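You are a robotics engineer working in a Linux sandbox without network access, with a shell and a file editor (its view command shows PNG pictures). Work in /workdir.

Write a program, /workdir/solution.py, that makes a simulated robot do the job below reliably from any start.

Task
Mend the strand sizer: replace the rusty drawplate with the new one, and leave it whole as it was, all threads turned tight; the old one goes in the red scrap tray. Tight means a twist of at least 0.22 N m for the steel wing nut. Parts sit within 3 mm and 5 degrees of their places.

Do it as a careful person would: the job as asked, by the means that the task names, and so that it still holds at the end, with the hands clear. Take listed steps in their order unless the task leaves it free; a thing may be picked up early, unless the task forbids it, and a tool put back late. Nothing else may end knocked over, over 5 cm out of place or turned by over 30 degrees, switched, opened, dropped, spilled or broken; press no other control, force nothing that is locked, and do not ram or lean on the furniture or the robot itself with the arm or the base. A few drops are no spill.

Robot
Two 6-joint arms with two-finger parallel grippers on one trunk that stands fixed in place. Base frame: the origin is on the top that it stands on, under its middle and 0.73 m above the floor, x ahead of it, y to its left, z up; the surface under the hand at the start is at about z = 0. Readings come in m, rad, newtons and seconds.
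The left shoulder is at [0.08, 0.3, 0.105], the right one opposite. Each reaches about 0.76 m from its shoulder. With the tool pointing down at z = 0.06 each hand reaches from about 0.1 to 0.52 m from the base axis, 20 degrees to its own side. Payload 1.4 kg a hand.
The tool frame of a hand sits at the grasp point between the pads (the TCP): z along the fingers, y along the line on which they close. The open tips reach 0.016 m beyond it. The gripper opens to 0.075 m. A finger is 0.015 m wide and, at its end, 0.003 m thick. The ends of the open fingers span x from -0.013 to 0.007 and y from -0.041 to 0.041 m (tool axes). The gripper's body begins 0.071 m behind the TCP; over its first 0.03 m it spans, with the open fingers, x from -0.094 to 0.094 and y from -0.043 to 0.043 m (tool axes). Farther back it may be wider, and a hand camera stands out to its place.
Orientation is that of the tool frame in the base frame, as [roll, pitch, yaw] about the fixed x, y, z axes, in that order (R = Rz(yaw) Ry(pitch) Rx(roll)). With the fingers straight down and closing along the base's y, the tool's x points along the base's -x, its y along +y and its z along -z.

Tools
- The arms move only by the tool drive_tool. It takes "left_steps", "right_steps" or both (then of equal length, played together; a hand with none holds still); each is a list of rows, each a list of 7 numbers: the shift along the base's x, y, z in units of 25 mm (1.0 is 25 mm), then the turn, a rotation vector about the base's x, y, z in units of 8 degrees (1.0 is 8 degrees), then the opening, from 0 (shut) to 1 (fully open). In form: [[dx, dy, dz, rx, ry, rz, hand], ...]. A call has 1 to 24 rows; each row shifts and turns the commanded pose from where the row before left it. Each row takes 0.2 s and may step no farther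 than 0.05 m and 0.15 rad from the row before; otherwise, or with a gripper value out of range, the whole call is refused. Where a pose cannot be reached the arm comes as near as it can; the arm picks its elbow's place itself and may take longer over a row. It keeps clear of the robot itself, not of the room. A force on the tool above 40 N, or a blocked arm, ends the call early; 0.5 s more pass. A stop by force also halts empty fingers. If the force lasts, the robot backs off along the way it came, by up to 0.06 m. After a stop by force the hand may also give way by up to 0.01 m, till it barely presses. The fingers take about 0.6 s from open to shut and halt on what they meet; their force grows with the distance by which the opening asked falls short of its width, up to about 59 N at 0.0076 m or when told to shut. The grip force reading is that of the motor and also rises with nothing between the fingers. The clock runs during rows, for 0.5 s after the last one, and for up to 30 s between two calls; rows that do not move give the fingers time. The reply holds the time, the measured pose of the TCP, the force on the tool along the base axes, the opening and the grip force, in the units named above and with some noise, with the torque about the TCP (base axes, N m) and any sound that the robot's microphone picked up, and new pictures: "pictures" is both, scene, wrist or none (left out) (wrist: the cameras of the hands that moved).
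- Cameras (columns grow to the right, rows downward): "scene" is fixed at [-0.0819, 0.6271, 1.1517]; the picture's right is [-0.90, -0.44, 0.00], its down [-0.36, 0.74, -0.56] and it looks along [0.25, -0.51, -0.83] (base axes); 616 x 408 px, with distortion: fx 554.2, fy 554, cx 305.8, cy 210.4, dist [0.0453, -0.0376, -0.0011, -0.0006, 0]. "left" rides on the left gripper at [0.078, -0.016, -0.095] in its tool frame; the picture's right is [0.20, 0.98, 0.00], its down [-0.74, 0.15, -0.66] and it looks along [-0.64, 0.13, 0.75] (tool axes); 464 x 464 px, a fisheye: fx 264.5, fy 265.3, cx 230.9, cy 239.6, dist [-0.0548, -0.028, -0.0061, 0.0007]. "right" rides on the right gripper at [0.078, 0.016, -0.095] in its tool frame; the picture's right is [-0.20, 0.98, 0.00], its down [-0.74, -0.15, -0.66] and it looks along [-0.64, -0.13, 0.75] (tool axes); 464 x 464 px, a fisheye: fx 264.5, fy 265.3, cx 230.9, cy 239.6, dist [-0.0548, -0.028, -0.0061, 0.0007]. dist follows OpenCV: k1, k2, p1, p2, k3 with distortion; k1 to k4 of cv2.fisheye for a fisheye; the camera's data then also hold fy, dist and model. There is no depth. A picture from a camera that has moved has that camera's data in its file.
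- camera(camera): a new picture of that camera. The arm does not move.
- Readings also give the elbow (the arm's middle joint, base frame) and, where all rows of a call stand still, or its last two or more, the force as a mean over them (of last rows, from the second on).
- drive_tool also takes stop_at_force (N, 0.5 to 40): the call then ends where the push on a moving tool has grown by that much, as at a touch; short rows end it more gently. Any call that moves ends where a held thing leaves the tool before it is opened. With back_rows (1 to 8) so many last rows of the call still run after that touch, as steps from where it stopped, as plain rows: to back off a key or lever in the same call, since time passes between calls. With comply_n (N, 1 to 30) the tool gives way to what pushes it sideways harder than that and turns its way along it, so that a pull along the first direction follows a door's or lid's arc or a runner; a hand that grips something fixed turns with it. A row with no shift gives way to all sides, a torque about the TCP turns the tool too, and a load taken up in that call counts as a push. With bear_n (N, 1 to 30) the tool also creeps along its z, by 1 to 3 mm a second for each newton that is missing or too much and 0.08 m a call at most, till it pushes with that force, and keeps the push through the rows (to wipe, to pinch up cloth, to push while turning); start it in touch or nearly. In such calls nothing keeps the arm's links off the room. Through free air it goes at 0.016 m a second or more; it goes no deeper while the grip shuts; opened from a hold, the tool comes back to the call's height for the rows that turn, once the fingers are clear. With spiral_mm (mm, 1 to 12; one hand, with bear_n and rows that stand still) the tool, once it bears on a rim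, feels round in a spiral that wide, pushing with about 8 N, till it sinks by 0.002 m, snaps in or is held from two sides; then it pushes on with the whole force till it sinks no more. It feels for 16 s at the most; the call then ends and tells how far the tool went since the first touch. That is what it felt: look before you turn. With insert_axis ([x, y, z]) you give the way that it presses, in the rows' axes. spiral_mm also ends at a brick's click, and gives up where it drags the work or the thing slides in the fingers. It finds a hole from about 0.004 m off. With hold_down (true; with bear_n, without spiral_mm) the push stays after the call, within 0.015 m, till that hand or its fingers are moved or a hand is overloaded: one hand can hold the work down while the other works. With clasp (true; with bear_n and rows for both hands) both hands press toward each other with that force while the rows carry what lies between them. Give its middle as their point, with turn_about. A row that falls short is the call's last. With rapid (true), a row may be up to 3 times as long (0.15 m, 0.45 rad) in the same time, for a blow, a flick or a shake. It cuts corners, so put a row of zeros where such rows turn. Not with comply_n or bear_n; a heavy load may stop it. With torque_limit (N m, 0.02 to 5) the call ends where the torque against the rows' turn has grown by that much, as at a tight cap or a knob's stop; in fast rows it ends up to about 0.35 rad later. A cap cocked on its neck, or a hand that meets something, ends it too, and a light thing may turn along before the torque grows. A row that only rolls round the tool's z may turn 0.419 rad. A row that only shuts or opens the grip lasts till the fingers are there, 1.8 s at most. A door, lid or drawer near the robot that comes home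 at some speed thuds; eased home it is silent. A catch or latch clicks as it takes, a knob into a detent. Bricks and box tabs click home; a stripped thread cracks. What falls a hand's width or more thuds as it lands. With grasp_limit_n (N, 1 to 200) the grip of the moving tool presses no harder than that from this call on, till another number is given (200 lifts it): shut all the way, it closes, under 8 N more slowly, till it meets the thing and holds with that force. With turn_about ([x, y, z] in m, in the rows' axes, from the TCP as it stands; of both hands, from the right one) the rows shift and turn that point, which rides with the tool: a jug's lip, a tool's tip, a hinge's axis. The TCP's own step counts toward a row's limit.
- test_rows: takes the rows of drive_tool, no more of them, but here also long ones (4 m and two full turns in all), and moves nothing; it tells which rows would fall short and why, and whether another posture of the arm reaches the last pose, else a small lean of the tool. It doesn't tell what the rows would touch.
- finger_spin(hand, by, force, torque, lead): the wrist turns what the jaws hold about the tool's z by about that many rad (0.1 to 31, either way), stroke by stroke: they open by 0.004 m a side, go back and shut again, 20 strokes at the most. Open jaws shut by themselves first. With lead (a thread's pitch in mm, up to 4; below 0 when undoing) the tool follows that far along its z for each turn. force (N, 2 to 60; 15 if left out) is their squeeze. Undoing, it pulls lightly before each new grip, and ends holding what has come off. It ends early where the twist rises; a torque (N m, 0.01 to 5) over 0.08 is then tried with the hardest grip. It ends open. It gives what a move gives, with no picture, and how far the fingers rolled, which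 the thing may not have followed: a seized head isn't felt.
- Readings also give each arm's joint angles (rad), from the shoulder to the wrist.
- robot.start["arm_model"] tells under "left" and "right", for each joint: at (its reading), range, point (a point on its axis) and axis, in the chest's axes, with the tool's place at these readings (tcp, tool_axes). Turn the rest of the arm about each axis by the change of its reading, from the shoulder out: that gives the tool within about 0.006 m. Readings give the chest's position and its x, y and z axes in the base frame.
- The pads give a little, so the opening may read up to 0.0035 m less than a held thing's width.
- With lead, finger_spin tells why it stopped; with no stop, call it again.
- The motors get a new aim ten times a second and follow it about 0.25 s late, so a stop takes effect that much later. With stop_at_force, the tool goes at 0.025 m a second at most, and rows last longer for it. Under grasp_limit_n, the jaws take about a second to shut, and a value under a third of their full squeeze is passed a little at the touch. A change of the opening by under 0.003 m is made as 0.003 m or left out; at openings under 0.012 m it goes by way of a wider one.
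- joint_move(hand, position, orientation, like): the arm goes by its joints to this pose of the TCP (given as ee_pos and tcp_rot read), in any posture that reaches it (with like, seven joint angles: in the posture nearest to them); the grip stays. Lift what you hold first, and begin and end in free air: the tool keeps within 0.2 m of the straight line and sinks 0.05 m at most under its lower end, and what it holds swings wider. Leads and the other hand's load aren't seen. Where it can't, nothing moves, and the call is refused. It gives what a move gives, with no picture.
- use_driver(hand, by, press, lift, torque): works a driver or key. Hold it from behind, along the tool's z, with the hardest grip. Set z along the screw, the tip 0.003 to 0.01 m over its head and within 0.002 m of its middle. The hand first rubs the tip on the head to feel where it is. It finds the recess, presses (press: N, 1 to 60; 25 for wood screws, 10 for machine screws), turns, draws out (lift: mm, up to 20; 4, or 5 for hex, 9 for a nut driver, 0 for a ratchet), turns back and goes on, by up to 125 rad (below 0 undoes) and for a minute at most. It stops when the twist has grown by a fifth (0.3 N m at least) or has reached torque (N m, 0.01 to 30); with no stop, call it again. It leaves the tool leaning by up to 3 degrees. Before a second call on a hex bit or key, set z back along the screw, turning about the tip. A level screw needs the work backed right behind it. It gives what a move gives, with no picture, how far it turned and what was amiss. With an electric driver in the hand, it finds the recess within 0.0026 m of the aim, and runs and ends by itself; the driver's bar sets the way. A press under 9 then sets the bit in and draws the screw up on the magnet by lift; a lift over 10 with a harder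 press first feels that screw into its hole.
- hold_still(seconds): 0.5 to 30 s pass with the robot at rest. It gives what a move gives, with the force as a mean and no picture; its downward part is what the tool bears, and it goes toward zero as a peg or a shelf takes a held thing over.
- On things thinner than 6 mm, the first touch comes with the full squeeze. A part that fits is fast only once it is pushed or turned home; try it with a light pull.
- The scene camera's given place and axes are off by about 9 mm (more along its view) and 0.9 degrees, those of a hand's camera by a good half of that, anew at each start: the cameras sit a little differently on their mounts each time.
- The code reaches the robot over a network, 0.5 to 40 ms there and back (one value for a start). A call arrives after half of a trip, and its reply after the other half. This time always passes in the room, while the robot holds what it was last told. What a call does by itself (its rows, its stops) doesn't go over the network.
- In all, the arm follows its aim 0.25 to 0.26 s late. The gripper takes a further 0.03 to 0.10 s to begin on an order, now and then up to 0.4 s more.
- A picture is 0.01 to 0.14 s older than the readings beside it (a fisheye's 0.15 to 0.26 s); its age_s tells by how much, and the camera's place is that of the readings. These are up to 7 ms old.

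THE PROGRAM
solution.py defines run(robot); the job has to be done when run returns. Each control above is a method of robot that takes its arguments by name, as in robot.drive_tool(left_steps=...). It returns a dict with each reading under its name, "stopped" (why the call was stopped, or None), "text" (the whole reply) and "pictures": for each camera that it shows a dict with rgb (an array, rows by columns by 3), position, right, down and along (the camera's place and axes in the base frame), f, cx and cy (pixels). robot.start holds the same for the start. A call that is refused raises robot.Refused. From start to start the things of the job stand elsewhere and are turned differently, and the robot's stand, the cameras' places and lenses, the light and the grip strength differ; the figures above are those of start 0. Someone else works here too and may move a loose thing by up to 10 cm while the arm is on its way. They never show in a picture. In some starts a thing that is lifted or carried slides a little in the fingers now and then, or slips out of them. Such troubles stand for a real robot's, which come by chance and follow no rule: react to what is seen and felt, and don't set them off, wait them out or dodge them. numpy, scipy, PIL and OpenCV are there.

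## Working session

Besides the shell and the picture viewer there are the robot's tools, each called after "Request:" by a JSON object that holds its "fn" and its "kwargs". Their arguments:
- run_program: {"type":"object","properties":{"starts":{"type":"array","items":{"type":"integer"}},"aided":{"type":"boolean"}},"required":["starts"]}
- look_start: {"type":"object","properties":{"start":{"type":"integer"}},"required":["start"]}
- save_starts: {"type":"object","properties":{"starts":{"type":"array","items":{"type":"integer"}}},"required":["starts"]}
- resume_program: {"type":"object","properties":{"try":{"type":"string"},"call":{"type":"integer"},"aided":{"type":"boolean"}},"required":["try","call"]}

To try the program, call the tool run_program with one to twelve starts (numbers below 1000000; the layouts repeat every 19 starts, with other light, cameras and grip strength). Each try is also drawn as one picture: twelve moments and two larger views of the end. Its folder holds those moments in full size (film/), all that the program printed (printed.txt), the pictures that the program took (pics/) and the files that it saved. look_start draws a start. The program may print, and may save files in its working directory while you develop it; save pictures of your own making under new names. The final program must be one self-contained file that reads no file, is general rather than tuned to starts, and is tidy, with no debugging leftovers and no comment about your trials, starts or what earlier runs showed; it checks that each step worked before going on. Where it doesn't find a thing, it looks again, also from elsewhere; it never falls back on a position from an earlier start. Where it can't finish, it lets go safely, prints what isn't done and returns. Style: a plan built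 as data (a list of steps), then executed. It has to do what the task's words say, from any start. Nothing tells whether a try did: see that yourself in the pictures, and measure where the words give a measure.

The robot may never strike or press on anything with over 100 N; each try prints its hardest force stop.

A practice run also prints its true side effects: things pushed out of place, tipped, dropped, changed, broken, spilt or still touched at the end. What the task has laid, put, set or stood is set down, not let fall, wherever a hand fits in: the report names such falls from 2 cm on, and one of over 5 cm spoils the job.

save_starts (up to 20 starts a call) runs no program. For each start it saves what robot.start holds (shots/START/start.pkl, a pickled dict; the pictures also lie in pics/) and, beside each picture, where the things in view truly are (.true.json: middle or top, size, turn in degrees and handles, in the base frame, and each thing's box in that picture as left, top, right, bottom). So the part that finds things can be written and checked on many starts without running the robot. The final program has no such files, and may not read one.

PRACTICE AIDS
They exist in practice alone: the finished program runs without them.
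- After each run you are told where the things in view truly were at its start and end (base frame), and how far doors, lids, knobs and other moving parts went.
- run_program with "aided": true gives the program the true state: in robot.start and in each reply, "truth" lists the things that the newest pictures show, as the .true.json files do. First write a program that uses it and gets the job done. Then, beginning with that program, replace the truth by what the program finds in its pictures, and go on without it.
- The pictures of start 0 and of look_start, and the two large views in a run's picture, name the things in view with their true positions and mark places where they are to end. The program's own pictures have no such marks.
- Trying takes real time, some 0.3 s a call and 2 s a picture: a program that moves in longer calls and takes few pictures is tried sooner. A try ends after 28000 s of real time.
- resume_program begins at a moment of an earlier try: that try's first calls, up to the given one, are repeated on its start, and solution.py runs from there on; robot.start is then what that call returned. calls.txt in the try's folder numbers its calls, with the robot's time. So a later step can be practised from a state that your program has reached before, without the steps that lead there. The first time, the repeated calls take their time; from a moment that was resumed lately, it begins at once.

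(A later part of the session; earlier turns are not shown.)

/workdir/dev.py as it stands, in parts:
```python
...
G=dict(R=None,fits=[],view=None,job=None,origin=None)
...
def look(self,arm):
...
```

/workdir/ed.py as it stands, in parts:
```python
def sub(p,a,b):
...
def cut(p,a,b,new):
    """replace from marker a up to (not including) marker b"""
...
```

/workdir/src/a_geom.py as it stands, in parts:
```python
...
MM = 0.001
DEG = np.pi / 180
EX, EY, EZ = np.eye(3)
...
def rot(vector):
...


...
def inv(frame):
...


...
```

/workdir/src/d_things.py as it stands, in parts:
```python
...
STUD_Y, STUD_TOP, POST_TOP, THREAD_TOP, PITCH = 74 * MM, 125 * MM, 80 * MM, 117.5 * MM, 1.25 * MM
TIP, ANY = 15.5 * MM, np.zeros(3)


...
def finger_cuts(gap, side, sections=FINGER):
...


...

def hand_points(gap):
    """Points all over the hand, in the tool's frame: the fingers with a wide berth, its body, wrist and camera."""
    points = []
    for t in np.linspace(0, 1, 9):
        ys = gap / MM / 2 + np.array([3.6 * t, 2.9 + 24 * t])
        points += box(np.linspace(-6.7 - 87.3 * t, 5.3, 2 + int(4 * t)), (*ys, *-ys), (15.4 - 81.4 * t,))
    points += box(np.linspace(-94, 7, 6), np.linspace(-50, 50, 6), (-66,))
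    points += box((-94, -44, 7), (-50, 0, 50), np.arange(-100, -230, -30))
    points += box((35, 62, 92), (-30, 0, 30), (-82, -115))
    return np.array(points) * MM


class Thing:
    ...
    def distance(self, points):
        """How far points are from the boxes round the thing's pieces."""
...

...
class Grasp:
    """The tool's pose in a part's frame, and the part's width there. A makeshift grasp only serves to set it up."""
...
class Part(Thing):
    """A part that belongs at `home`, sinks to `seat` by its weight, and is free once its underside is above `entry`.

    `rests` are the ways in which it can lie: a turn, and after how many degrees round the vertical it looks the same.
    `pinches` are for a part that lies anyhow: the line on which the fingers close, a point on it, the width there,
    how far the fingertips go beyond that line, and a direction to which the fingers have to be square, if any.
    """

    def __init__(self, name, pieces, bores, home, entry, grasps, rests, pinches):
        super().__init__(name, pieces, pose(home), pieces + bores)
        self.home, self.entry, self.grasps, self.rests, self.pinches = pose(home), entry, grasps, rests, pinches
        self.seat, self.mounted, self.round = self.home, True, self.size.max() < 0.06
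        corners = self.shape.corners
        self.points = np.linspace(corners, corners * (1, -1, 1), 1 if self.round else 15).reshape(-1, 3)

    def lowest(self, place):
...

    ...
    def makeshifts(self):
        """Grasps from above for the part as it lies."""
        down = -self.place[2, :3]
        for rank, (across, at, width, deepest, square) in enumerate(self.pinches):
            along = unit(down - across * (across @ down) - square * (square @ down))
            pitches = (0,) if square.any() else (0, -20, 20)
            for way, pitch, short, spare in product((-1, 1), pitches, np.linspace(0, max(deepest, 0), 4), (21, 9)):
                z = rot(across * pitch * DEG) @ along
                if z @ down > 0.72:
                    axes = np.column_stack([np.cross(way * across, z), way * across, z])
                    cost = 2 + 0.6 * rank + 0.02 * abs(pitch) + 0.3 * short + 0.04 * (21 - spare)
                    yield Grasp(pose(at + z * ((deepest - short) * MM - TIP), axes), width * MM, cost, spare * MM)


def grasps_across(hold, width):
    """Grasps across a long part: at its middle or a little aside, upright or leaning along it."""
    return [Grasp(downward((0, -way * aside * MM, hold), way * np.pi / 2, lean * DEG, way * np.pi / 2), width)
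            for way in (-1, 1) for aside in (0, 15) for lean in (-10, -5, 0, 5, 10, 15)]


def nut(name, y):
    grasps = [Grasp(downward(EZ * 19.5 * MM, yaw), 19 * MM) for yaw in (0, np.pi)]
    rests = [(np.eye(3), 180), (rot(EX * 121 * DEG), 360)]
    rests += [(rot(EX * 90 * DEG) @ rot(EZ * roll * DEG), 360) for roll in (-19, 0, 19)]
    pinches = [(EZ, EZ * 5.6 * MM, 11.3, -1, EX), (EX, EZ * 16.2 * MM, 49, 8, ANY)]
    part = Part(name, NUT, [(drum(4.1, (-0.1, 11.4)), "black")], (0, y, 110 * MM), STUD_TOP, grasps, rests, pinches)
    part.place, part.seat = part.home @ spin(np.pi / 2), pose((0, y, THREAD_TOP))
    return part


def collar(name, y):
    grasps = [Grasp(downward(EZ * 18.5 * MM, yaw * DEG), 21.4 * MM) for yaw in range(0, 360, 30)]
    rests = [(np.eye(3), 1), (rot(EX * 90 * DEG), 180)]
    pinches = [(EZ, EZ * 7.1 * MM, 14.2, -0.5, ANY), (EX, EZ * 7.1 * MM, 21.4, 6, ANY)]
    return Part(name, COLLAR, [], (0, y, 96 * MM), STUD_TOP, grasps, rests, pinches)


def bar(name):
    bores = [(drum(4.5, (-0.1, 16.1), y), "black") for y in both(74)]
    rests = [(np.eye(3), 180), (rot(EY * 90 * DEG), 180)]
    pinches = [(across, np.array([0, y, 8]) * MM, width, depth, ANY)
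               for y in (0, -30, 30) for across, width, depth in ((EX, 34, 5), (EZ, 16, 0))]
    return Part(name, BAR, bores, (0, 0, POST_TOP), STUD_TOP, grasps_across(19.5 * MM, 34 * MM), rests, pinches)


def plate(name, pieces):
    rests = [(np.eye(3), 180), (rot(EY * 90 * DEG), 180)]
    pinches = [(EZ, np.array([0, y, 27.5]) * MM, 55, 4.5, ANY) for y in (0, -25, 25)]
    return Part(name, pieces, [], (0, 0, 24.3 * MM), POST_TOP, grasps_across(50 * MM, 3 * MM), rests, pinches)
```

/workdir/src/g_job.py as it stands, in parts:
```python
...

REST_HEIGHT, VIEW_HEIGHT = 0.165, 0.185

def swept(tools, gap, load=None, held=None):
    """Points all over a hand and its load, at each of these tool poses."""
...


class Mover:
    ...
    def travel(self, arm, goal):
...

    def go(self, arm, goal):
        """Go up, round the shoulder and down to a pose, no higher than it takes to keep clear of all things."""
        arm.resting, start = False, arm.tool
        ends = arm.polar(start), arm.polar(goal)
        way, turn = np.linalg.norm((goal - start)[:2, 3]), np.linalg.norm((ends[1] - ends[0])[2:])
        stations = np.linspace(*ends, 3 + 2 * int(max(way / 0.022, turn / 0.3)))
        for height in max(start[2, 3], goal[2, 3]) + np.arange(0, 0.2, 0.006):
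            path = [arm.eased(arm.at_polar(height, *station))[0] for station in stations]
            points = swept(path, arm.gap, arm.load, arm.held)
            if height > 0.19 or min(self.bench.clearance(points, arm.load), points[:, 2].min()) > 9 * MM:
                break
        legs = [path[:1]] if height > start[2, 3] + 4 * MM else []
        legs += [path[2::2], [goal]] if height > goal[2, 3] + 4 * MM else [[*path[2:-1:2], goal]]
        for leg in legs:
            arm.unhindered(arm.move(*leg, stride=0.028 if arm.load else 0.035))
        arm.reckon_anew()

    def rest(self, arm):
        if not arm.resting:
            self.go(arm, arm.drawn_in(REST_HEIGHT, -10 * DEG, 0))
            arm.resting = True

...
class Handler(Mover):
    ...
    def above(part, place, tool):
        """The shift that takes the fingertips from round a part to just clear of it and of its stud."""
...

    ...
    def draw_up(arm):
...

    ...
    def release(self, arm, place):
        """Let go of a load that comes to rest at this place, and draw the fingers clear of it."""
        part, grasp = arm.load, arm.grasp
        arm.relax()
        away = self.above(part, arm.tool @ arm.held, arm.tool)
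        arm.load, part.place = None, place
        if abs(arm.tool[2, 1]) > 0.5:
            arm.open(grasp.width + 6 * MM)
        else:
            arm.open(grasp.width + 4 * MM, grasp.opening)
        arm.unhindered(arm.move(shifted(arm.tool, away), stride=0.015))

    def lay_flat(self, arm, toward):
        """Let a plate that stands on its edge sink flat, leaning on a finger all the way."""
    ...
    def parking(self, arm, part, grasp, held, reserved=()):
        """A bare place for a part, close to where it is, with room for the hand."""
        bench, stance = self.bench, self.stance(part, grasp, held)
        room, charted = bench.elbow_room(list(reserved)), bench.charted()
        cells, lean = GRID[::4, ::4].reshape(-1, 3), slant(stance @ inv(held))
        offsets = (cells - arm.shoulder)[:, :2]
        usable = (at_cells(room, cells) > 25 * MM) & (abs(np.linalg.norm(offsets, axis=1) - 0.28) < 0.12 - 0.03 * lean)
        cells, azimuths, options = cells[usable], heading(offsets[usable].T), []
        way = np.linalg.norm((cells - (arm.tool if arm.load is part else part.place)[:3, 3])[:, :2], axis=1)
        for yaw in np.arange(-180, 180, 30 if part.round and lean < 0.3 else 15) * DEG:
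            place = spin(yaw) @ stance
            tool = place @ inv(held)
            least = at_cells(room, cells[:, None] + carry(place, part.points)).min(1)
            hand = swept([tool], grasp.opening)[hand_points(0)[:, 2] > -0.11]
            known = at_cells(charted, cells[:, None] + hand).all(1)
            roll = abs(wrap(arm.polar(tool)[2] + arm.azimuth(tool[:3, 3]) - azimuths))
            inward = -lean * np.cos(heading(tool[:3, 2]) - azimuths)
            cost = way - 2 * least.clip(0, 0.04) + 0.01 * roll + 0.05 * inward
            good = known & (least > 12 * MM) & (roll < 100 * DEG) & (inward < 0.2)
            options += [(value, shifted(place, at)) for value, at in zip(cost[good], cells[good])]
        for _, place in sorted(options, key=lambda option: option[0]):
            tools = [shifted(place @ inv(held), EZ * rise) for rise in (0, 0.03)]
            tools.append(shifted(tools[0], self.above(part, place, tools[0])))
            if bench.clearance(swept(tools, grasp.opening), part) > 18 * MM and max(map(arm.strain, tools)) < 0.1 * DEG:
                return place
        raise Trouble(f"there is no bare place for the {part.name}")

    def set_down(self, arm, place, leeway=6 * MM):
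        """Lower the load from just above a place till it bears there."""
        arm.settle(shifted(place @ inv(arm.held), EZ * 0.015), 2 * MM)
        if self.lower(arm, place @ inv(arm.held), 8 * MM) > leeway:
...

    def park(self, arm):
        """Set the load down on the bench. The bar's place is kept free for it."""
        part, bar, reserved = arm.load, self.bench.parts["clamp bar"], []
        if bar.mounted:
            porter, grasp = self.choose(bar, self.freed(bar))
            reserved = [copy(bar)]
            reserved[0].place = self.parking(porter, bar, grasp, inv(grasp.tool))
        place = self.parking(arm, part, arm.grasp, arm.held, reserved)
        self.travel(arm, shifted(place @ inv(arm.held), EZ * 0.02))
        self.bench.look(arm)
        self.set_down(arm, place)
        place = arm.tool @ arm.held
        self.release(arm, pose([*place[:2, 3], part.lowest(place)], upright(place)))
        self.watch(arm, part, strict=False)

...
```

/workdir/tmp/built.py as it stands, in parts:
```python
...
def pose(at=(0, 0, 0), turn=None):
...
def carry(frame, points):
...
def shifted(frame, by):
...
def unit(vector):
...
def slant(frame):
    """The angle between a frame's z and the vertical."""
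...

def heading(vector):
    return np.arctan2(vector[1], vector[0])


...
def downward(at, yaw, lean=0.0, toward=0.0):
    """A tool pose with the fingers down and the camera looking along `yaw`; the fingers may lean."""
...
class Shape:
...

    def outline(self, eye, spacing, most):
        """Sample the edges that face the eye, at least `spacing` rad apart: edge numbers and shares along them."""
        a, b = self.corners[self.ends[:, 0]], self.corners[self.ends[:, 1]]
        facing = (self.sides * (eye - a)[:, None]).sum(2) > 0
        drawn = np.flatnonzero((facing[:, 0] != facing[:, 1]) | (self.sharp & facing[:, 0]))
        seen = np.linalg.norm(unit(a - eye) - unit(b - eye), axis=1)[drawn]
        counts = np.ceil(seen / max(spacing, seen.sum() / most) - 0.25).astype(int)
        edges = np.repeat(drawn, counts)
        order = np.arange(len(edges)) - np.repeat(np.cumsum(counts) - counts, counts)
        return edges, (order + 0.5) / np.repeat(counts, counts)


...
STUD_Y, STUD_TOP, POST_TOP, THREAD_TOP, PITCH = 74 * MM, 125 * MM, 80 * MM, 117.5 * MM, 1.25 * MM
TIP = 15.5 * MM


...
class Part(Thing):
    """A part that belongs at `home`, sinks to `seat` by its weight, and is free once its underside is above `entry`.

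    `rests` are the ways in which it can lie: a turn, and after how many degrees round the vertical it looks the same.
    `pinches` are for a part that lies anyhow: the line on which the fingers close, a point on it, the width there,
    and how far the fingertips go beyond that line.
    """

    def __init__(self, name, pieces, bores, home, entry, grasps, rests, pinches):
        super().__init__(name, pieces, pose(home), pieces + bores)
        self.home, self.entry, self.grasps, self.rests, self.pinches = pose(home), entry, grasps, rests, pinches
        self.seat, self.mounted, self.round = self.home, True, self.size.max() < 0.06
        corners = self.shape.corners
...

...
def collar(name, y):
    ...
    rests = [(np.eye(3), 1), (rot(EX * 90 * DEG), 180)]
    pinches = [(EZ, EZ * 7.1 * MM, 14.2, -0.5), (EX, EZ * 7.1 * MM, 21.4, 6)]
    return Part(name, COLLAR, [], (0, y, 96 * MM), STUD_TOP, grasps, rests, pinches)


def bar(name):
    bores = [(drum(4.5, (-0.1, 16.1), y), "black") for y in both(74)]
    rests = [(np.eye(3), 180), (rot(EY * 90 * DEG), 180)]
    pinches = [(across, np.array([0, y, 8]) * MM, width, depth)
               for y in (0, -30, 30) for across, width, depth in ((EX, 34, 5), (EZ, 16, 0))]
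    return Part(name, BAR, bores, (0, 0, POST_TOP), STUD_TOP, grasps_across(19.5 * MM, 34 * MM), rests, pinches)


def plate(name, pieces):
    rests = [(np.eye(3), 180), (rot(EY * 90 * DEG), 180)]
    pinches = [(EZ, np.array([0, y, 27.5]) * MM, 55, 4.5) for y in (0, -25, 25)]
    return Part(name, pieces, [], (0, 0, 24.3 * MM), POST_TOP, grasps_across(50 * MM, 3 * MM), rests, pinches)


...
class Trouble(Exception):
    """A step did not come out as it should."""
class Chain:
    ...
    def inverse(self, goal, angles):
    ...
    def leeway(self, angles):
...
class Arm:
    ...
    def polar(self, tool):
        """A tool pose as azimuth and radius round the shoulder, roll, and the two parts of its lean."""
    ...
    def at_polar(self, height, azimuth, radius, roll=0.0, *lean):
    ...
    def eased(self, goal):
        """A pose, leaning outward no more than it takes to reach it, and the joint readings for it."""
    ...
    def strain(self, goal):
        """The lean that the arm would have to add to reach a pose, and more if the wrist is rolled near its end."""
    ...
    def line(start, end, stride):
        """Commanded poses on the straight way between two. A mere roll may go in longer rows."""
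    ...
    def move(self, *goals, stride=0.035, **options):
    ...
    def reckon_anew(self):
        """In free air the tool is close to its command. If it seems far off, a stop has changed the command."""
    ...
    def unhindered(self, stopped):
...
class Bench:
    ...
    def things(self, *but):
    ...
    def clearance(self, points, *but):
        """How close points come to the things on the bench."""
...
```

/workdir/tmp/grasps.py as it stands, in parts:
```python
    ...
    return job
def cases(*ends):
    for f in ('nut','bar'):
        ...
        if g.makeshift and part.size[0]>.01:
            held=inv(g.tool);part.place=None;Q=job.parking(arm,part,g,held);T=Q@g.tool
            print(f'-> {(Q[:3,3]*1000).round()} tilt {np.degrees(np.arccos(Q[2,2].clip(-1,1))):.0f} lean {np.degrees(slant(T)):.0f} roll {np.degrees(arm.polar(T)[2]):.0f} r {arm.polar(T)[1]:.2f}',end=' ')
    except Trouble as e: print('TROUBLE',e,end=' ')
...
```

```bash
cd /workdir && export OMP_NUM_THREADS=1 OPENBLAS_NUM_THREADS=1 && python3 - <<'EOF'
from ed import *
sub('tmp/grasps.py',"""            held=inv(g.tool);part.place=None;Q=job.parking(arm,part,g,held);T=Q@g.tool
""","""            kinematic(job);job.travel(arm,shifted(T,job.above(part,P,T)));arm.move(T);arm.gap=g.width
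            held=inv(g.tool);part.place=None;arm.load,arm.grasp,arm.held=part,g,held;job.draw_up(arm);arm.path=[]
            Q=job.parking(arm,part,g,held);T=Q@g.tool;job.travel(arm,shifted(T,EZ*.02))
            print(f'rows {len(arm.path)} top {max(t[2,3] for t in arm.path)*1000:.0f} clear {job.bench.clearance(swept(arm.path,arm.gap,part,held),part)*1000:.0f}',end=' ')
""")
sub('tmp/grasps.py',"def cases(","""def kinematic(job):
    for a in job.arms:
        def drive(aims,grips=None,a=a,**k):
            for aim in aims:
                q=a.chain.inverse(aim,a.angles)
                if q is None or a.chain.leeway(q)<0: print('UNREACHABLE ROW',end=' ');continue
                if abs(q-a.angles).max()>.6: print('JUMP',np.degrees(q-a.angles).round(),end=' ')
                a.angles=q;a.aim=a.reading=aim;a.path.append(a.tool)
        a.drive=drive;a.path=[];a.aim=a.reading
dev.G['R']=None
def cases(""")
EOF
(timeout 400 python3 tmp/grasps.py nut lar > tmp/o1.txt 2>&1 & timeout 250 python3 tmp/grasps.py bar > tmp/o2.txt 2>&1; wait); cat tmp/o1.txt tmp/o2.txt | grep -v 'ms 0.00'
```

```text
57 right w [ -58. -122.   11.] tilt 0 right w 49/70 ms 3.00 lean 20 roll -33 strain 0 rows 5 top 55 clear 11 -> [-100. -100.    0.] tilt 0 lean 20 roll -39 r 0.17 2.1s
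57 left co [-98.  74.  11.] tilt 90 left w 14/35 ms 2.00 lean 0 roll -19 strain 0 TROUBLE the left arm does not reach a pose 3.3s
58 right w [-57. -64.  12.] tilt 0 right w 49/70 ms 3.00 lean 20 roll 117 strain 0 rows 38 top 193 clear 5 -> [-170.  -80.    0.] tilt 0 lean 20 roll -90 r 0.18 4.1s
58 left wi [93.  5.  9.] tilt 90 left w 11/32 ms 2.00 lean 0 roll -20 strain 0 rows 10 top 52 clear 22 -> [157. 194.   5.] tilt 35 lean 55 roll -6 r 0.37 2.4s
58 left co [134.  46.  11.] tilt 90 left w 14/35 ms 2.00 lean 0 roll -91 strain 0 rows 22 top 53 clear 21 -> [148. 196.   6.] tilt 35 lean 55 roll -6 r 0.36 2.1s
59 right w [-44. -68.  33.] tilt 0 left w 49/70 ms 2.60 lean 0 roll -100 strain 0 rows 12 top 72 clear 15 -> [-110.  -70.    0.] tilt 0 lean 0 roll -19 r 0.33 1.5s
60 right w [-100.  -70.   10.] tilt 90 right w 11/32 ms 2.00 lean 19 roll 20 strain 0 TROUBLE the right arm does not reach a pose 3.1s
60 left wi [-129.   -4.    8.] tilt 121 left w 49/70 ms 3.40 lean 0 roll 114 strain 0 rows 30 top 156 clear 11 -> [150. 331.   9.] tilt 81 lean 40 roll 93 r 0.31 4.0s
61 right w [-67. -68.  11.] tilt 0 right w 49/70 ms 3.00 lean 20 roll 131 strain 1 rows 9 top 49 clear 13 -> [-100. -130.    0.] tilt 0 lean 20 roll 91 r 0.21 1.9s
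61 left wi [-77.  -5.   8.] tilt 121 right w 11/32 ms 2.00 lean 31 roll 74 strain 0 rows 28 top 51 clear 22 -> [-140.  -67.    5.] tilt 35 lean 55 roll -73 r 0.25 2.3s
64 right w [-65. -57.  11.] tilt 0 right w 49/70 ms 3.00 lean 20 roll 133 strain 0 rows 29 top 49 clear 11 -> [-170.  -20.    0.] tilt 0 lean 20 roll -88 r 0.19 2.0s
65 left wi [ -77. -132.    9.] tilt 91 left w 11/32 ms 2.00 lean 1 roll -12 strain 6 rows 30 top 196 clear 0 -> [-160.   17.    5.] tilt 35 lean 55 roll 82 r 0.31 3.9s
65 right c [-169.  -90.   11.] tilt 90 right w 14/35 ms 2.00 lean 0 roll 31 strain 0 rows 31 top 191 clear 0 -> [-380.    6.    6.] tilt 35 lean 55 roll 59 r 0.30 4.7s
68 right w [  76. -167.    9.] tilt 90 TROUBLE no hand gets at the right wing nut 0.4s
69 left wi [-96.  35.  10.] tilt 90 TROUBLE no hand gets at the left wing nut 0.4s
70 right w [135.  -2.   8.] tilt 121 TROUBLE no hand gets at the right wing nut 0.4s
70 left wi [-96. 151.   9.] tilt 90 TROUBLE no hand gets at the left wing nut 0.4s
70 right c [ 79. -65.  11.] tilt 90 right w 14/35 ms 2.00 lean 0 roll 66 strain 0 rows 13 top 53 clear 15 -> [ 166. -308.    6.] tilt 35 lean 55 roll 84 r 0.35 5.7s
74 right w [-106.  -13.    9.] tilt 89 right w 11/32 ms 2.00 lean 19 roll -68 strain 0 rows 9 top 51 clear 20 -> [-160.  -27.    5.] tilt 35 lean 55 roll -77 r 0.28 2.2s
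74 left wi [121. -30.   9.] tilt 89 TROUBLE no hand gets at the left wing nut 0.4s
74 right c [ 110. -154.   11.] tilt 90 right w 14/35 ms 2.00 lean 0 roll 104 strain 0 rows 17 top 131 clear 10 -> [ -94. -102.    6.] tilt 35 lean 55 roll 61 r 0.24 3.6s
57 clamp b [-96.   4.  28.] tilt 88 right w 16/37 ms 2.60 lean 2 roll 27 strain 0 rows 31 top 196 clear 0 -> [ 146. -347.   16.] tilt 35 lean 55 roll 67 r 0.31 4.7s
64 clamp b [-125.   58.    8.] tilt 0 right w 34/55 ms 2.00 lean 0 roll -34 strain 0 rows 8 top 51 clear 11 -> [-120.   60.    0.] tilt 0 lean 0 roll 11 r 0.27 1.9s
70 clamp b [-136.   81.   17.] tilt 90 right w 16/25 ms 3.08 lean 0 roll 13 strain 0 rows 55 top 190 clear 1 -> [-137. -397.   10.] tilt 35 lean 55 roll 37 r 0.23 9.4s
```

```bash
cd /workdir && export OMP_NUM_THREADS=1 OPENBLAS_NUM_THREADS=1 && python3 - <<'EOF'
from ed import *
sub('a',"def heading(vector):",'''def levelled(tool):
    """A tool pose turned about its own x till the fingers close along a level line."""
    return tool @ pose(turn=rot(EX * np.arctan2(tool[2, 1], -tool[2, 2])))


def heading(vector):''')
sub('g',"""            tools = [shifted(place @ inv(held), EZ * rise) for rise in (0, 0.03)]
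            tools.append(shifted(tools[0], self.above(part, place, tools[0])))
""","""            tool = place @ inv(held)
            tools = [tool, shifted(tool, EZ * 0.02), shifted(tool, self.above(part, place, tool))]
            tools += [shifted(levelled(tool), EZ * 0.01) for tool in tools[1:]]
""")
sub('g',"""        self.travel(arm, shifted(place @ inv(arm.held), EZ * 0.02))
        self.bench.look(arm)
        self.set_down(arm, place)
""","""        self.travel(arm, shifted(levelled(place @ inv(arm.held)), EZ * 0.03))
        self.bench.look(arm)
        self.set_down(arm, place)
""")
sub('g',"""        arm.unhindered(arm.move(shifted(arm.tool, away), stride=0.015))

""","""        clear = shifted(arm.tool, away)
        arm.unhindered(arm.move(clear, shifted(levelled(clear), EZ * 0.01), stride=0.015))

""")
sub('tmp/grasps.py',"job.travel(arm,shifted(T,EZ*.02))","job.travel(arm,shifted(levelled(T),EZ*.03));arm.move(shifted(T,EZ*.015))")
EOF
cat > tmp/t.py <<'EOF'
from grasps import *
for x,job,part in cases('nut'):
    if x['s'] not in ('68','69','70','74') or abs(part.place[2,2])>.9: continue
    print(x['s'],part.place[2,:3],part.place[:3,3]*1000,part.lowest(part.place)*1000,x['truth'])
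    for g in part.makeshifts():
        T=part.place@g.tool;pts=swept([T],g.opening)
        if g.makeshift in (2,2.6): print('  ',f'{g.makeshift:.2f} w {g.width} lean {np.degrees(slant(T)):.0f} low {pts[:,2].min()*1000:.1f}',[(t.name,round(t.distance(pts).min()*1000)) for t in job.bench.things(part) if t.distance(pts).min()<.01],[(round(np.degrees(a.polar(T)[2])),round(np.degrees(min(9,a.strain(T))))) for a in job.arms])
EOF
cd tmp; timeout 200 python3 t.py; python3 -c "
from grasps import *
T=downward((0,0,0),.3,.9,.3+np.pi/2);print(levelled(T))"
```

```text
68 [-0.33  0.94  0.  ] [  68.64 -158.06    8.96] -0.47711063962622113 {'name': 'steel wing nut', 'centre': [0.257, -0.308, 0.009], 'size': [0.049, 0.019, 0.023], 'yaw': 40.0, 'tilt': 90, 'foot_top_z': [-0.007, 0.025], 'at': [0.077, -0.168, 0.009]}
   2.00 w 0.011300000000000001 lean 19 low 7.7 [('leaflet', 0)] [(111, 516), (40, 0)]
   2.00 w 0.011300000000000001 lean 19 low 7.7 [('leaflet', 0)] [(111, 516), (40, 0)]
   2.00 w 0.011300000000000001 lean 19 low 7.7 [('leaflet', 0)] [(111, 516), (40, 0)]
   2.00 w 0.011300000000000001 lean 19 low 7.7 [('leaflet', 0)] [(111, 516), (40, 0)]
   2.00 w 0.011300000000000001 lean 19 low 8.2 [('leaflet', 0)] [(-69, 516), (-140, 516)]
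   2.00 w 0.011300000000000001 lean 19 low 8.2 [('leaflet', 0)] [(-69, 516), (-140, 516)]
   2.00 w 0.011300000000000001 lean 19 low 8.2 [('leaflet', 0)] [(-69, 516), (-140, 516)]
   2.00 w 0.011300000000000001 lean 19 low 8.2 [('leaflet', 0)] [(-69, 516), (-140, 516)]
   2.60 w 0.049 lean 19 low -10.9 [('leaflet', 4), ('clamp bar', 9)] [(-159, 516), (133, 0)]
   2.60 w 0.049 lean 19 low -10.9 [('leaflet', 0)] [(21, 516), (-47, 0)]
69 [-0.32  0.95 -0.  ] [-89.32  44.16   9.61] 0.15659069052359822 {'name': 'steel wing nut', 'centre': [0.134, -0.005, 0.009], 'size': [0.049, 0.019, 0.023], 'yaw': 145.0, 'tilt': 90, 'foot_top_z': [-0.007, 0.025], 'at': [-0.096, 0.035, 0.009]}
   2.00 w 0.011300000000000001 lean 19 low 8.4 [('sizer', 0), ('right collar', 7), ('clamp bar', 0), ('rusty plate', 0)] [(45, 0), (-109, 0)]
   2.00 w 0.011300000000000001 lean 19 low 8.4 [('sizer', 0), ('right collar', 7), ('clamp bar', 0), ('rusty plate', 0)] [(45, 0), (-109, 0)]
   2.00 w 0.011300000000000001 lean 19 low 8.4 [('sizer', 0), ('right collar', 7), ('clamp bar', 0), ('rusty plate', 0)] [(45, 0), (-109, 0)]
   2.00 w 0.011300000000000001 lean 19 low 8.4 [('sizer', 0), ('right collar', 7), ('clamp bar', 0), ('rusty plate', 0)] [(45, 0), (-109, 0)]
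   2.00 w 0.011300000000000001 lean 19 low 8.9 [('sizer', 0), ('right collar', 6), ('clamp bar', 0), ('rusty plate', 4)] [(-135, 516), (71, 0)]
   2.00 w 0.011300000000000001 lean 19 low 8.9 [('sizer', 0), ('right collar', 6), ('clamp bar', 0), ('rusty plate', 4)] [(-135, 516), (71, 0)]
   2.00 w 0.011300000000000001 lean 19 low 8.9 [('sizer', 0), ('right collar', 6), ('clamp bar', 0), ('rusty plate', 4)] [(-135, 516), (71, 0)]
   2.00 w 0.011300000000000001 lean 19 low 8.9 [('sizer', 0), ('right collar', 6), ('clamp bar', 0), ('rusty plate', 4)] [(-135, 516), (71, 0)]
   2.60 w 0.049 lean 19 low -10.1 [('sizer', 0), ('left collar', 8), ('clamp bar', 0), ('rusty plate', 0)] [(137, 516), (-21, 0)]
   2.60 w 0.049 lean 19 low -10.1 [('sizer', 0), ('left collar', 6), ('clamp bar', 0)] [(-43, 0), (159, 516)]
70 [-0.    0.86 -0.51] [139.2    6.67  13.84] -0.07145615077334966 {'name': 'steel wing nut', 'centre': [0.364, -0.143, 0.008], 'size': [0.049, 0.019, 0.023], 'yaw': -27.0, 'tilt': 122, 'foot_top_z': [-0.006, 0.022], 'at': [0.134, -0.003, 0.008]}
   2.00 w 0.011300000000000001 lean 31 low 2.1 [('leaflet', 0), ('clamp bar', 4)] [(30, 516), (-54, 0)]
   2.00 w 0.011300000000000001 lean 31 low 2.1 [('leaflet', 0), ('clamp bar', 4)] [(30, 516), (-54, 0)]
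   2.00 w 0.011300000000000001 lean 31 low 2.1 [('leaflet', 0), ('clamp bar', 4)] [(30, 516), (-54, 0)]
   2.00 w 0.011300000000000001 lean 31 low 2.1 [('leaflet', 0), ('clamp bar', 4)] [(30, 516), (-54, 0)]
   2.00 w 0.011300000000000001 lean 31 low 2.1 [('sizer', 6), ('leaflet', 0), ('right collar', 1), ('clamp bar', 0), ('rusty plate', 9)] [(-150, 516), (126, 516)]
   2.00 w 0.011300000000000001 lean 31 low 2.1 [('sizer', 6), ('leaflet', 0), ('right collar', 1), ('clamp bar', 0), ('rusty plate', 9)] [(-150, 516), (126, 516)]
   2.00 w 0.011300000000000001 lean 31 low 2.1 [('sizer', 6), ('leaflet', 0), ('right collar', 1), ('clamp bar', 0), ('rusty plate', 9)] [(-150, 516), (126, 516)]
   2.00 w 0.011300000000000001 lean 31 low 2.1 [('sizer', 6), ('leaflet', 0), ('right collar', 1), ('clamp bar', 0), ('rusty plate', 9)] [(-150, 516), (126, 516)]
   2.60 w 0.049 lean 0 low -2.5 [('leaflet', 0)] [(120, 2), (36, 0)]
   2.60 w 0.049 lean 0 low -2.5 [('leaflet', 0)] [(-60, 12), (-144, 516)]
70 [-0.33  0.95  0.  ] [-87.15 158.27   9.36] -0.07319094512853522 {'name': 'steel wing nut', 'centre': [0.134, 0.01, 0.009], 'size': [0.049, 0.019, 0.023], 'yaw': 124.0, 'tilt': 90, 'foot_top_z': [-0.007, 0.025], 'at': [-0.096, 0.15, 0.009]}
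   2.00 w 0.011300000000000001 lean 19 low 8.2 [('sizer', 0), ('left collar', 9), ('clamp bar', 0)] [(25, 0), (-127, 0)]
   2.00 w 0.011300000000000001 lean 19 low 8.2 [('sizer', 0), ('left collar', 9), ('clamp bar', 0)] [(25, 0), (-127, 0)]
   2.00 w 0.011300000000000001 lean 19 low 8.2 [('sizer', 0), ('left collar', 9), ('clamp bar', 0)] [(25, 0), (-127, 0)]
   2.00 w 0.011300000000000001 lean 19 low 8.2 [('sizer', 0), ('left collar', 9), ('clamp bar', 0)] [(25, 0), (-127, 0)]
   2.00 w 0.011300000000000001 lean 19 low 8.6 [('sizer', 0), ('left collar', 4), ('clamp bar', 8)] [(-155, 516), (53, 0)]
   2.00 w 0.011300000000000001 lean 19 low 8.6 [('sizer', 0), ('left collar', 4), ('clamp bar', 8)] [(-155, 516), (53, 0)]
   2.00 w 0.011300000000000001 lean 19 low 8.6 [('sizer', 0), ('left collar', 4), ('clamp bar', 8)] [(-155, 516), (53, 0)]
   2.00 w 0.011300000000000001 lean 19 low 8.6 [('sizer', 0), ('left collar', 4), ('clamp bar', 8)] [(-155, 516), (53, 0)]
   2.60 w 0.049 lean 19 low -10.4 [('sizer', 2)] [(117, 0), (-38, 0)]
   2.60 w 0.049 lean 19 low -10.4 [] [(-63, 0), (142, 516)]
74 [-0.32  0.95  0.02] [-105.82  -24.55    9.16] -0.26948973821979905 {'name': 'steel wing nut', 'centre': [0.174, -0.003, 0.009], 'size': [0.049, 0.019, 0.023], 'yaw': 3.0, 'tilt': 90, 'foot_top_z': [-0.007, 0.025], 'at': [-0.106, -0.013, 0.009]}
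   2.00 w 0.011300000000000001 lean 19 low 7.8 [] [(-107, 0), (112, 0)]
   2.00 w 0.011300000000000001 lean 19 low 7.8 [] [(-107, 0), (112, 0)]
   2.00 w 0.011300000000000001 lean 19 low 7.8 [] [(-107, 0), (112, 0)]
   2.00 w 0.011300000000000001 lean 19 low 7.8 [] [(-107, 0), (112, 0)]
   2.00 w 0.011300000000000001 lean 19 low 8.2 [] [(73, 0), (-68, 0)]
   2.00 w 0.011300000000000001 lean 19 low 8.2 [] [(73, 0), (-68, 0)]
   2.00 w 0.011300000000000001 lean 19 low 8.2 [] [(73, 0), (-68, 0)]
   2.00 w 0.011300000000000001 lean 19 low 8.2 [] [(73, 0), (-68, 0)]
   2.60 w 0.049 lean 19 low -10.2 [] [(-19, 0), (-158, 516)]
   2.60 w 0.049 lean 19 low -10.2 [] [(161, 516), (22, 0)]
74 [0.32 0.95 0.01] [113.82 -39.18   9.28] -0.1426788135477381 {'name': 'steel wing nut', 'centre': [0.401, -0.021, 0.009], 'size': [0.049, 0.019, 0.023], 'yaw': 142.0, 'tilt': 90, 'foot_top_z': [-0.007, 0.025], 'at': [0.121, -0.031, 0.009]}
   2.00 w 0.011300000000000001 lean 19 low 8.5 [('leaflet', 0)] [(-173, 516), (104, 0)]
   2.00 w 0.011300000000000001 lean 19 low 8.5 [('leaflet', 0)] [(-173, 516), (104, 0)]
   2.00 w 0.011300000000000001 lean 19 low 8.5 [('leaflet', 0)] [(-173, 516), (104, 0)]
   2.00 w 0.011300000000000001 lean 19 low 8.5 [('leaflet', 0)] [(-173, 516), (104, 0)]
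   2.00 w 0.011300000000000001 lean 19 low 8.1 [('leaflet', 0)] [(7, 24), (-76, 0)]
   2.00 w 0.011300000000000001 lean 19 low 8.1 [('leaflet', 0)] [(7, 24), (-76, 0)]
   2.00 w 0.011300000000000001 lean 19 low 8.1 [('leaflet', 0)] [(7, 24), (-76, 0)]
   2.00 w 0.011300000000000001 lean 19 low 8.1 [('leaflet', 0)] [(7, 24), (-76, 0)]
   2.60 w 0.049 lean 18 low -10.1 [] [(-84, 12), (-166, 516)]
   2.60 w 0.049 lean 18 low -10.1 [('leaflet', 0)] [(96, 12), (14, 4)]
[[-0.96 -0.3   0.    0.  ]
 [-0.3   0.96 -0.    0.  ]
 [-0.   -0.   -1.    0.  ]
 [ 0.    0.    0.    1.  ]]
```

```bash
cd /workdir && export OMP_NUM_THREADS=1 OPENBLAS_NUM_THREADS=1 && python3 - <<'EOF'
from ed import *
sub('b',"    def outline(self",'''    def holds(self, points):
        """Which points are inside the shape."""
        return (np.maximum.reduceat(points @ self.planes[:, :3].T + self.planes[:, 3], self.starts, axis=1) < 0).any(1)

    def outline(self''')
cut('d',"        down = -self.place[2, :3]","def grasps_across",'''        down = -self.place[2, :3]
        for rank, (across, at, width, deepest) in enumerate(self.pinches):
            along = unit(down - across * (across @ down))
            tips = np.linspace(*(np.array(finger_cuts((width + 2) * MM, side)[k]) for k in (0, 1)), 20) if 0 else None
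            for way, pitch, short in product((-1, 1), (0, -15, 15, -30, 30), np.unique(np.linspace(0, max(deepest, 2), 3))):
                z = rot(across * pitch * DEG) @ along
                tool = pose(at + z * ((deepest - short) * MM - TIP), np.column_stack([np.cross(way * across, z), way * across, z]))
                if z @ down > 0.72 and not self.shape.holds(carry(tool, finger_edges((width + 1) * MM))).any():
                    for spare in (21, 9):
                        cost = 2 + 0.6 * rank + 0.015 * abs(pitch) + 0.3 * short + 0.04 * (21 - spare)
                        yield Grasp(tool, width * MM, cost, spare * MM)


''')
sub('d',"            tips = np.linspace(*(np.array(finger_cuts((width + 2) * MM, side)[k]) for k in (0, 1)), 20) if 0 else None\n","")
sub('d',"np.unique(np.linspace(0, max(deepest, 2), 3))","np.linspace(0, max(deepest, 2), 4)")
sub('d',"def hand_points(gap):",'''def finger_edges(gap):
    """Points along the edges of the fingers' ends."""
    return np.vstack([np.linspace(*finger_cuts(gap, side)[:2], 20).reshape(-1, 3) for side in (-1, 1)]) * MM


def hand_points(gap):''')
sub('d',"""    how far the fingertips go beyond that line, and a direction to which the fingers have to be square, if any.
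""","""    and how far the fingertips go beyond that line.
""")
sub('d',"11.3, -1, EX), (EX, EZ * 16.2 * MM, 49, 8, ANY)]","11.3, -0.5), (EX, EZ * 16.2 * MM, 49, 8)]")
sub('d',"-0.5, ANY), (EX, EZ * 7.1 * MM, 21.4, 6, ANY)]","-0.5), (EX, EZ * 7.1 * MM, 21.4, 6)]")
sub('d',"* MM, width, depth, ANY)\n","* MM, width, depth)\n")
sub('d',"* MM, 55, 4.5, ANY) for","* MM, 55, 4.5) for")
sub('d',"TIP, ANY = 15.5 * MM, np.zeros(3)\n","TIP = 15.5 * MM\n")
EOF
(timeout 400 python3 tmp/grasps.py nut > tmp/o1.txt 2>&1 & timeout 250 python3 tmp/grasps.py lar bar > tmp/o2.txt 2>&1; wait); cat tmp/o1.txt tmp/o2.txt | grep -v 'ms 0.00'
```

```text
57 right w [ -58. -122.   11.] tilt 0 right w 49/70 ms 3.05 lean 30 roll -33 strain 0 rows 6 top 59 clear 14 -> [-100. -100.    0.] tilt 0 lean 30 roll -39 r 0.17 2.2s
58 right w [-57. -64.  12.] tilt 0 right w 49/70 ms 2.83 lean 15 roll 117 strain 0 rows 35 top 185 clear 9 -> [-160.  -80.    0.] tilt 0 lean 15 roll -87 r 0.18 3.1s
58 left wi [93.  5.  9.] tilt 90 left w 11/32 ms 2.00 lean 0 roll -20 strain 0 rows 16 top 51 clear 15 -> [157. 194.   5.] tilt 35 lean 55 roll -6 r 0.37 2.8s
59 right w [-44. -68.  33.] tilt 0 left w 49/70 ms 2.60 lean 0 roll -100 strain 0 rows 12 top 72 clear 15 -> [-110.  -70.    0.] tilt 0 lean 0 roll -19 r 0.33 1.5s
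60 right w [-100.  -70.   10.] tilt 90 right w 11/32 ms 2.23 lean 15 roll 20 strain 0 rows 29 top 195 clear 0 -> [-315.  -44.    5.] tilt 35 lean 55 roll 4 r 0.26 7.8s
60 left wi [-129.   -4.    8.] tilt 121 left w 49/70 ms 3.40 lean 0 roll 114 strain 0 rows 30 top 158 clear 12 -> [150. 331.   9.] tilt 81 lean 40 roll 93 r 0.31 4.6s
61 right w [-67. -68.  11.] tilt 0 right w 49/70 ms 2.83 lean 15 roll 131 strain 1 rows 7 top 53 clear 19 -> [-100.  -90.    0.] tilt 0 lean 15 roll 87 r 0.25 1.4s
61 left wi [-77.  -5.   8.] tilt 121 left w 11/32 ms 2.23 lean 34 roll 20 strain 0 rows 13 top 50 clear 11 -> [-178.   76.    5.] tilt 35 lean 55 roll 62 r 0.21 4.5s
64 right w [-65. -57.  11.] tilt 0 right w 49/70 ms 2.83 lean 15 roll 133 strain 0 rows 7 top 53 clear 16 -> [-90. -50.   0.] tilt 0 lean 15 roll 87 r 0.18 1.3s
65 left wi [ -77. -132.    9.] tilt 91 left w 11/32 ms 2.00 lean 1 roll -12 strain 6 rows 42 top 195 clear 0 -> [148. 296.   5.] tilt 35 lean 55 roll 20 r 0.35 12.9s
68 right w [  76. -167.    9.] tilt 90 right w 11/32 ms 2.00 lean 0 roll 41 strain 0 rows 27 top 153 clear 9 -> [ 126. -415.    5.] tilt 35 lean 55 roll 82 r 0.34 7.0s
69 left wi [-96.  35.  10.] tilt 90 left w 11/32 ms 2.23 lean 15 roll 46 strain 0 rows 31 top 195 clear 2 -> [130. 157.   5.] tilt 35 lean 55 roll 35 r 0.33 4.8s
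70 right w [135.  -2.   8.] tilt 121 TROUBLE no hand gets at the right wing nut 0.5s
70 left wi [-96. 151.   9.] tilt 90 left w 11/32 ms 2.00 lean 0 roll 26 strain 0 rows 24 top 81 clear 12 -> [151. 246.   5.] tilt 35 lean 55 roll 19 r 0.36 4.3s
74 right w [-106.  -13.    9.] tilt 89 right w 11/32 ms 2.00 lean 1 roll 113 strain 0 rows 15 top 51 clear 12 -> [-105.  -84.    5.] tilt 35 lean 55 roll 60 r 0.25 2.6s
74 left wi [121. -30.   9.] tilt 89 left w 11/32 ms 2.00 lean 1 roll 7 strain 0 rows 28 top 135 clear 11 -> [-95. 104.   5.] tilt 35 lean 55 roll -65 r 0.21 4.0s
57 left co [-98.  74.  11.] tilt 90 left w 14/35 ms 2.00 lean 0 roll -19 strain 0 rows 34 top 191 clear 0 -> [-240.  124.    6.] tilt 35 lean 55 roll -67 r 0.22 4.4s
58 left co [134.  46.  11.] tilt 90 left w 14/35 ms 2.00 lean 0 roll -91 strain 0 rows 21 top 53 clear 22 -> [148. 196.   6.] tilt 35 lean 55 roll -6 r 0.36 2.3s
65 right c [-169.  -90.   11.] tilt 90 right w 14/35 ms 2.00 lean 0 roll 31 strain 0 rows 28 top 191 clear 0 -> [-382.   -4.    6.] tilt 35 lean 55 roll 27 r 0.30 6.3s
70 right c [ 79. -65.  11.] tilt 90 right w 14/35 ms 2.00 lean 0 roll 66 strain 0 rows 35 top 191 clear 0 -> [-252.   16.    6.] tilt 35 lean 55 roll 31 r 0.19 12.1s
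74 right c [ 110. -154.   11.] tilt 90 right w 14/35 ms 2.00 lean 0 roll 104 strain 0 rows 25 top 137 clear 10 -> [ -94. -102.    6.] tilt 35 lean 55 roll 61 r 0.24 4.3s
57 clamp b [-96.   4.  28.] tilt 88 right w 16/37 ms 2.60 lean 2 roll 27 strain 0 rows 37 top 196 clear 0 -> [ 146. -347.   16.] tilt 35 lean 55 roll 67 r 0.31 5.0s
64 clamp b [-125.   58.    8.] tilt 0 right w 34/55 ms 2.00 lean 0 roll -34 strain 0 rows 9 top 55 clear 14 -> [-120.   60.    0.] tilt 0 lean 0 roll 11 r 0.27 1.8s
70 clamp b [-136.   81.   17.] tilt 90 right w 16/25 ms 3.08 lean 0 roll 13 strain 0 rows 61 top 190 clear 1 -> [-137. -397.   10.] tilt 35 lean 55 roll 37 r 0.23 5.8s
```

```bash
cd /workdir && export OMP_NUM_THREADS=1 OPENBLAS_NUM_THREADS=1 && python3 - <<'EOF'
from ed import *
cut('g',"    def go(self, arm, goal):","    def rest(self",'''    def route(self, arm, goal):
        """The lowest level way round the shoulder to above a pose that keeps clear of all things, and its clearance."""
        start, best = arm.tool, (None, -np.inf)
        ends = arm.polar(start), arm.polar(goal)
        way, turn = np.linalg.norm((goal - start)[:2, 3]), np.linalg.norm((ends[1] - ends[0])[2:])
        stations = np.linspace(*ends, 3 + 2 * int(max(way / 0.022, turn / 0.3)))
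        lowest = max(start[2, 3], goal[2, 3])
        for height in np.arange(lowest, max(lowest + MM, 0.196), 0.006):
            try:
                path = [arm.eased(arm.at_polar(height, *station))[0] for station in stations]
            except Trouble:
                break
            points = swept(path, arm.gap, arm.load, arm.held)
            room = min(self.bench.clearance(points, arm.load), points[:, 2].min())
            if room > best[1] + 0.5 * MM or best[1] <= 0:
                best = path, room
            if room > BERTH:
                return path, room
        return best

    def go(self, arm, goal):
        """Go up, round the shoulder and down to a pose."""
        path, arm.resting = self.route(arm, goal)[0], False
        if path is None:
            raise Trouble(f"the {arm.side} arm finds no way")
        legs = [path[:1]] if path[0][2, 3] > arm.tool[2, 3] + 4 * MM else []
        legs += [path[2::2], [goal]] if path[0][2, 3] > goal[2, 3] + 4 * MM else [[*path[2:-1:2], goal]]
        for leg in legs:
            arm.unhindered(arm.move(*leg, stride=0.028 if arm.load else 0.035))
        arm.reckon_anew()

''')
sub('g',"REST_HEIGHT, VIEW_HEIGHT = 0.165, 0.185","REST_HEIGHT, VIEW_HEIGHT, BERTH = 0.165, 0.185, 9 * MM")
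sub('g',"""        for _, place in sorted(options, key=lambda option: option[0]):
            tool = place @ inv(held)
""","""        awkward = []
        for _, place in sorted(options, key=lambda option: option[0]):
            if len(awkward) > 4 or any(np.linalg.norm((place - other)[:2, 3]) < 0.04 for other in awkward):
                continue
            tool = place @ inv(held)
""")
sub('g',"""< 0.1 * DEG:
                return place
""","""< 0.1 * DEG:
                if arm.load is not part or self.route(arm, tools[3])[1] > BERTH:
                    return place
                awkward.append(place)
        if awkward:
            return awkward[0]
""")
sub('g',"""        cells, azimuths, options = cells[usable]""","""        usable &= carry(inv(bench.robot.place), cells)[:, 0] > 0.09
        cells, azimuths, options = cells[usable]""")
EOF
(timeout 400 python3 tmp/grasps.py nut > tmp/o1.txt 2>&1 & timeout 250 python3 tmp/grasps.py lar bar > tmp/o2.txt 2>&1; wait); cat tmp/o1.txt tmp/o2.txt | grep -v 'ms 0.00'
```

```text
57 right w [ -58. -122.   11.] tilt 0 right w 49/70 ms 3.05 lean 30 roll -33 strain 0 rows 6 top 59 clear 14 -> [-100. -100.    0.] tilt 0 lean 30 roll -39 r 0.17 2.2s
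58 right w [-57. -64.  12.] tilt 0 right w 49/70 ms 2.83 lean 15 roll 117 strain 0 rows 25 top 149 clear 10 -> [110. -50.   0.] tilt 0 lean 15 roll 53 r 0.35 3.6s
58 left wi [93.  5.  9.] tilt 90 left w 11/32 ms 2.00 lean 0 roll -20 strain 0 rows 16 top 51 clear 15 -> [157. 194.   5.] tilt 35 lean 55 roll -6 r 0.37 3.0s
59 right w [-44. -68.  33.] tilt 0 left w 49/70 ms 2.60 lean 0 roll -100 strain 0 rows 12 top 72 clear 15 -> [-110.  -70.    0.] tilt 0 lean 0 roll -19 r 0.33 1.6s
60 right w [-100.  -70.   10.] tilt 90 right w 11/32 ms 2.23 lean 15 roll 20 strain 0 rows 36 top 177 clear 12 -> [ 184. -288.    5.] tilt 35 lean 55 roll 75 r 0.34 12.8s
60 left wi [-129.   -4.    8.] tilt 121 left w 49/70 ms 3.40 lean 0 roll 114 strain 0 rows 30 top 158 clear 12 -> [150. 331.   9.] tilt 81 lean 40 roll 93 r 0.31 6.0s
61 right w [-67. -68.  11.] tilt 0 right w 49/70 ms 2.83 lean 15 roll 131 strain 1 rows 7 top 53 clear 19 -> [-100.  -90.    0.] tilt 0 lean 15 roll 87 r 0.25 1.5s
61 left wi [-77.  -5.   8.] tilt 121 left w 11/32 ms 2.23 lean 34 roll 20 strain 0 rows 13 top 50 clear 11 -> [-178.   76.    5.] tilt 35 lean 55 roll 62 r 0.21 4.9s
64 right w [-65. -57.  11.] tilt 0 right w 49/70 ms 2.83 lean 15 roll 133 strain 0 rows 7 top 53 clear 16 -> [-90. -50.   0.] tilt 0 lean 15 roll 87 r 0.18 1.3s
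65 left wi [ -77. -132.    9.] tilt 91 left w 11/32 ms 2.00 lean 1 roll -12 strain 6 rows 42 top 195 clear 0 -> [148. 296.   5.] tilt 35 lean 55 roll 20 r 0.35 43.0s
68 right w [  76. -167.    9.] tilt 90 right w 11/32 ms 2.00 lean 0 roll 41 strain 0 rows 27 top 153 clear 9 -> [ 126. -415.    5.] tilt 35 lean 55 roll 82 r 0.34 8.2s
69 left wi [-96.  35.  10.] tilt 90 left w 11/32 ms 2.23 lean 15 roll 46 strain 0 rows 32 top 165 clear 12 -> [143. 226.   5.] tilt 35 lean 55 roll -8 r 0.31 8.4s
70 right w [135.  -2.   8.] tilt 121 TROUBLE no hand gets at the right wing nut 0.5s
70 left wi [-96. 151.   9.] tilt 90 left w 11/32 ms 2.00 lean 0 roll 26 strain 0 rows 24 top 81 clear 12 -> [151. 246.   5.] tilt 35 lean 55 roll 19 r 0.36 3.9s
74 right w [-106.  -13.    9.] tilt 89 right w 11/32 ms 2.00 lean 1 roll 113 strain 0 rows 15 top 51 clear 12 -> [-105.  -84.    5.] tilt 35 lean 55 roll 60 r 0.25 2.7s
74 left wi [121. -30.   9.] tilt 89 left w 11/32 ms 2.00 lean 1 roll 7 strain 0 rows 28 top 135 clear 11 -> [-95. 104.   5.] tilt 35 lean 55 roll -65 r 0.21 5.1s
57 left co [-98.  74.  11.] tilt 90 left w 14/35 ms 2.00 lean 0 roll -19 strain 0 rows 28 top 161 clear 10 -> [148. 196.   6.] tilt 35 lean 55 roll -3 r 0.33 6.7s
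58 left co [134.  46.  11.] tilt 90 left w 14/35 ms 2.00 lean 0 roll -91 strain 0 rows 21 top 53 clear 22 -> [148. 196.   6.] tilt 35 lean 55 roll -6 r 0.36 2.4s
65 right c [-169.  -90.   11.] tilt 90 right w 14/35 ms 2.00 lean 0 roll 31 strain 0 rows 27 top 119 clear 11 -> [  80. -256.    6.] tilt 35 lean 55 roll -3 r 0.30 8.1s
70 right c [ 79. -65.  11.] tilt 90 right w 14/35 ms 2.00 lean 0 roll 66 strain 0 rows 37 top 53 clear 10 -> [   4. -378.    6.] tilt 35 lean 55 roll -10 r 0.28 11.6s
74 right c [ 110. -154.   11.] tilt 90 right w 14/35 ms 2.00 lean 0 roll 104 strain 0 rows 25 top 137 clear 10 -> [ -94. -102.    6.] tilt 35 lean 55 roll 61 r 0.24 5.1s
57 clamp b [-96.   4.  28.] tilt 88 right w 16/37 ms 2.60 lean 2 roll 27 strain 0 rows 37 top 196 clear 0 -> [ 146. -347.   16.] tilt 35 lean 55 roll 67 r 0.31 17.6s
64 clamp b [-125.   58.    8.] tilt 0 right w 34/55 ms 2.00 lean 0 roll -34 strain 0 rows 9 top 55 clear 14 -> [-120.   60.    0.] tilt 0 lean 0 roll 11 r 0.27 1.9s
70 clamp b [-136.   81.   17.] tilt 90 right w 16/25 ms 3.08 lean 0 roll 13 strain 0 rows 62 top 166 clear 4 -> [ -70. -435.   10.] tilt 35 lean 55 roll 71 r 0.28 17.6s
```

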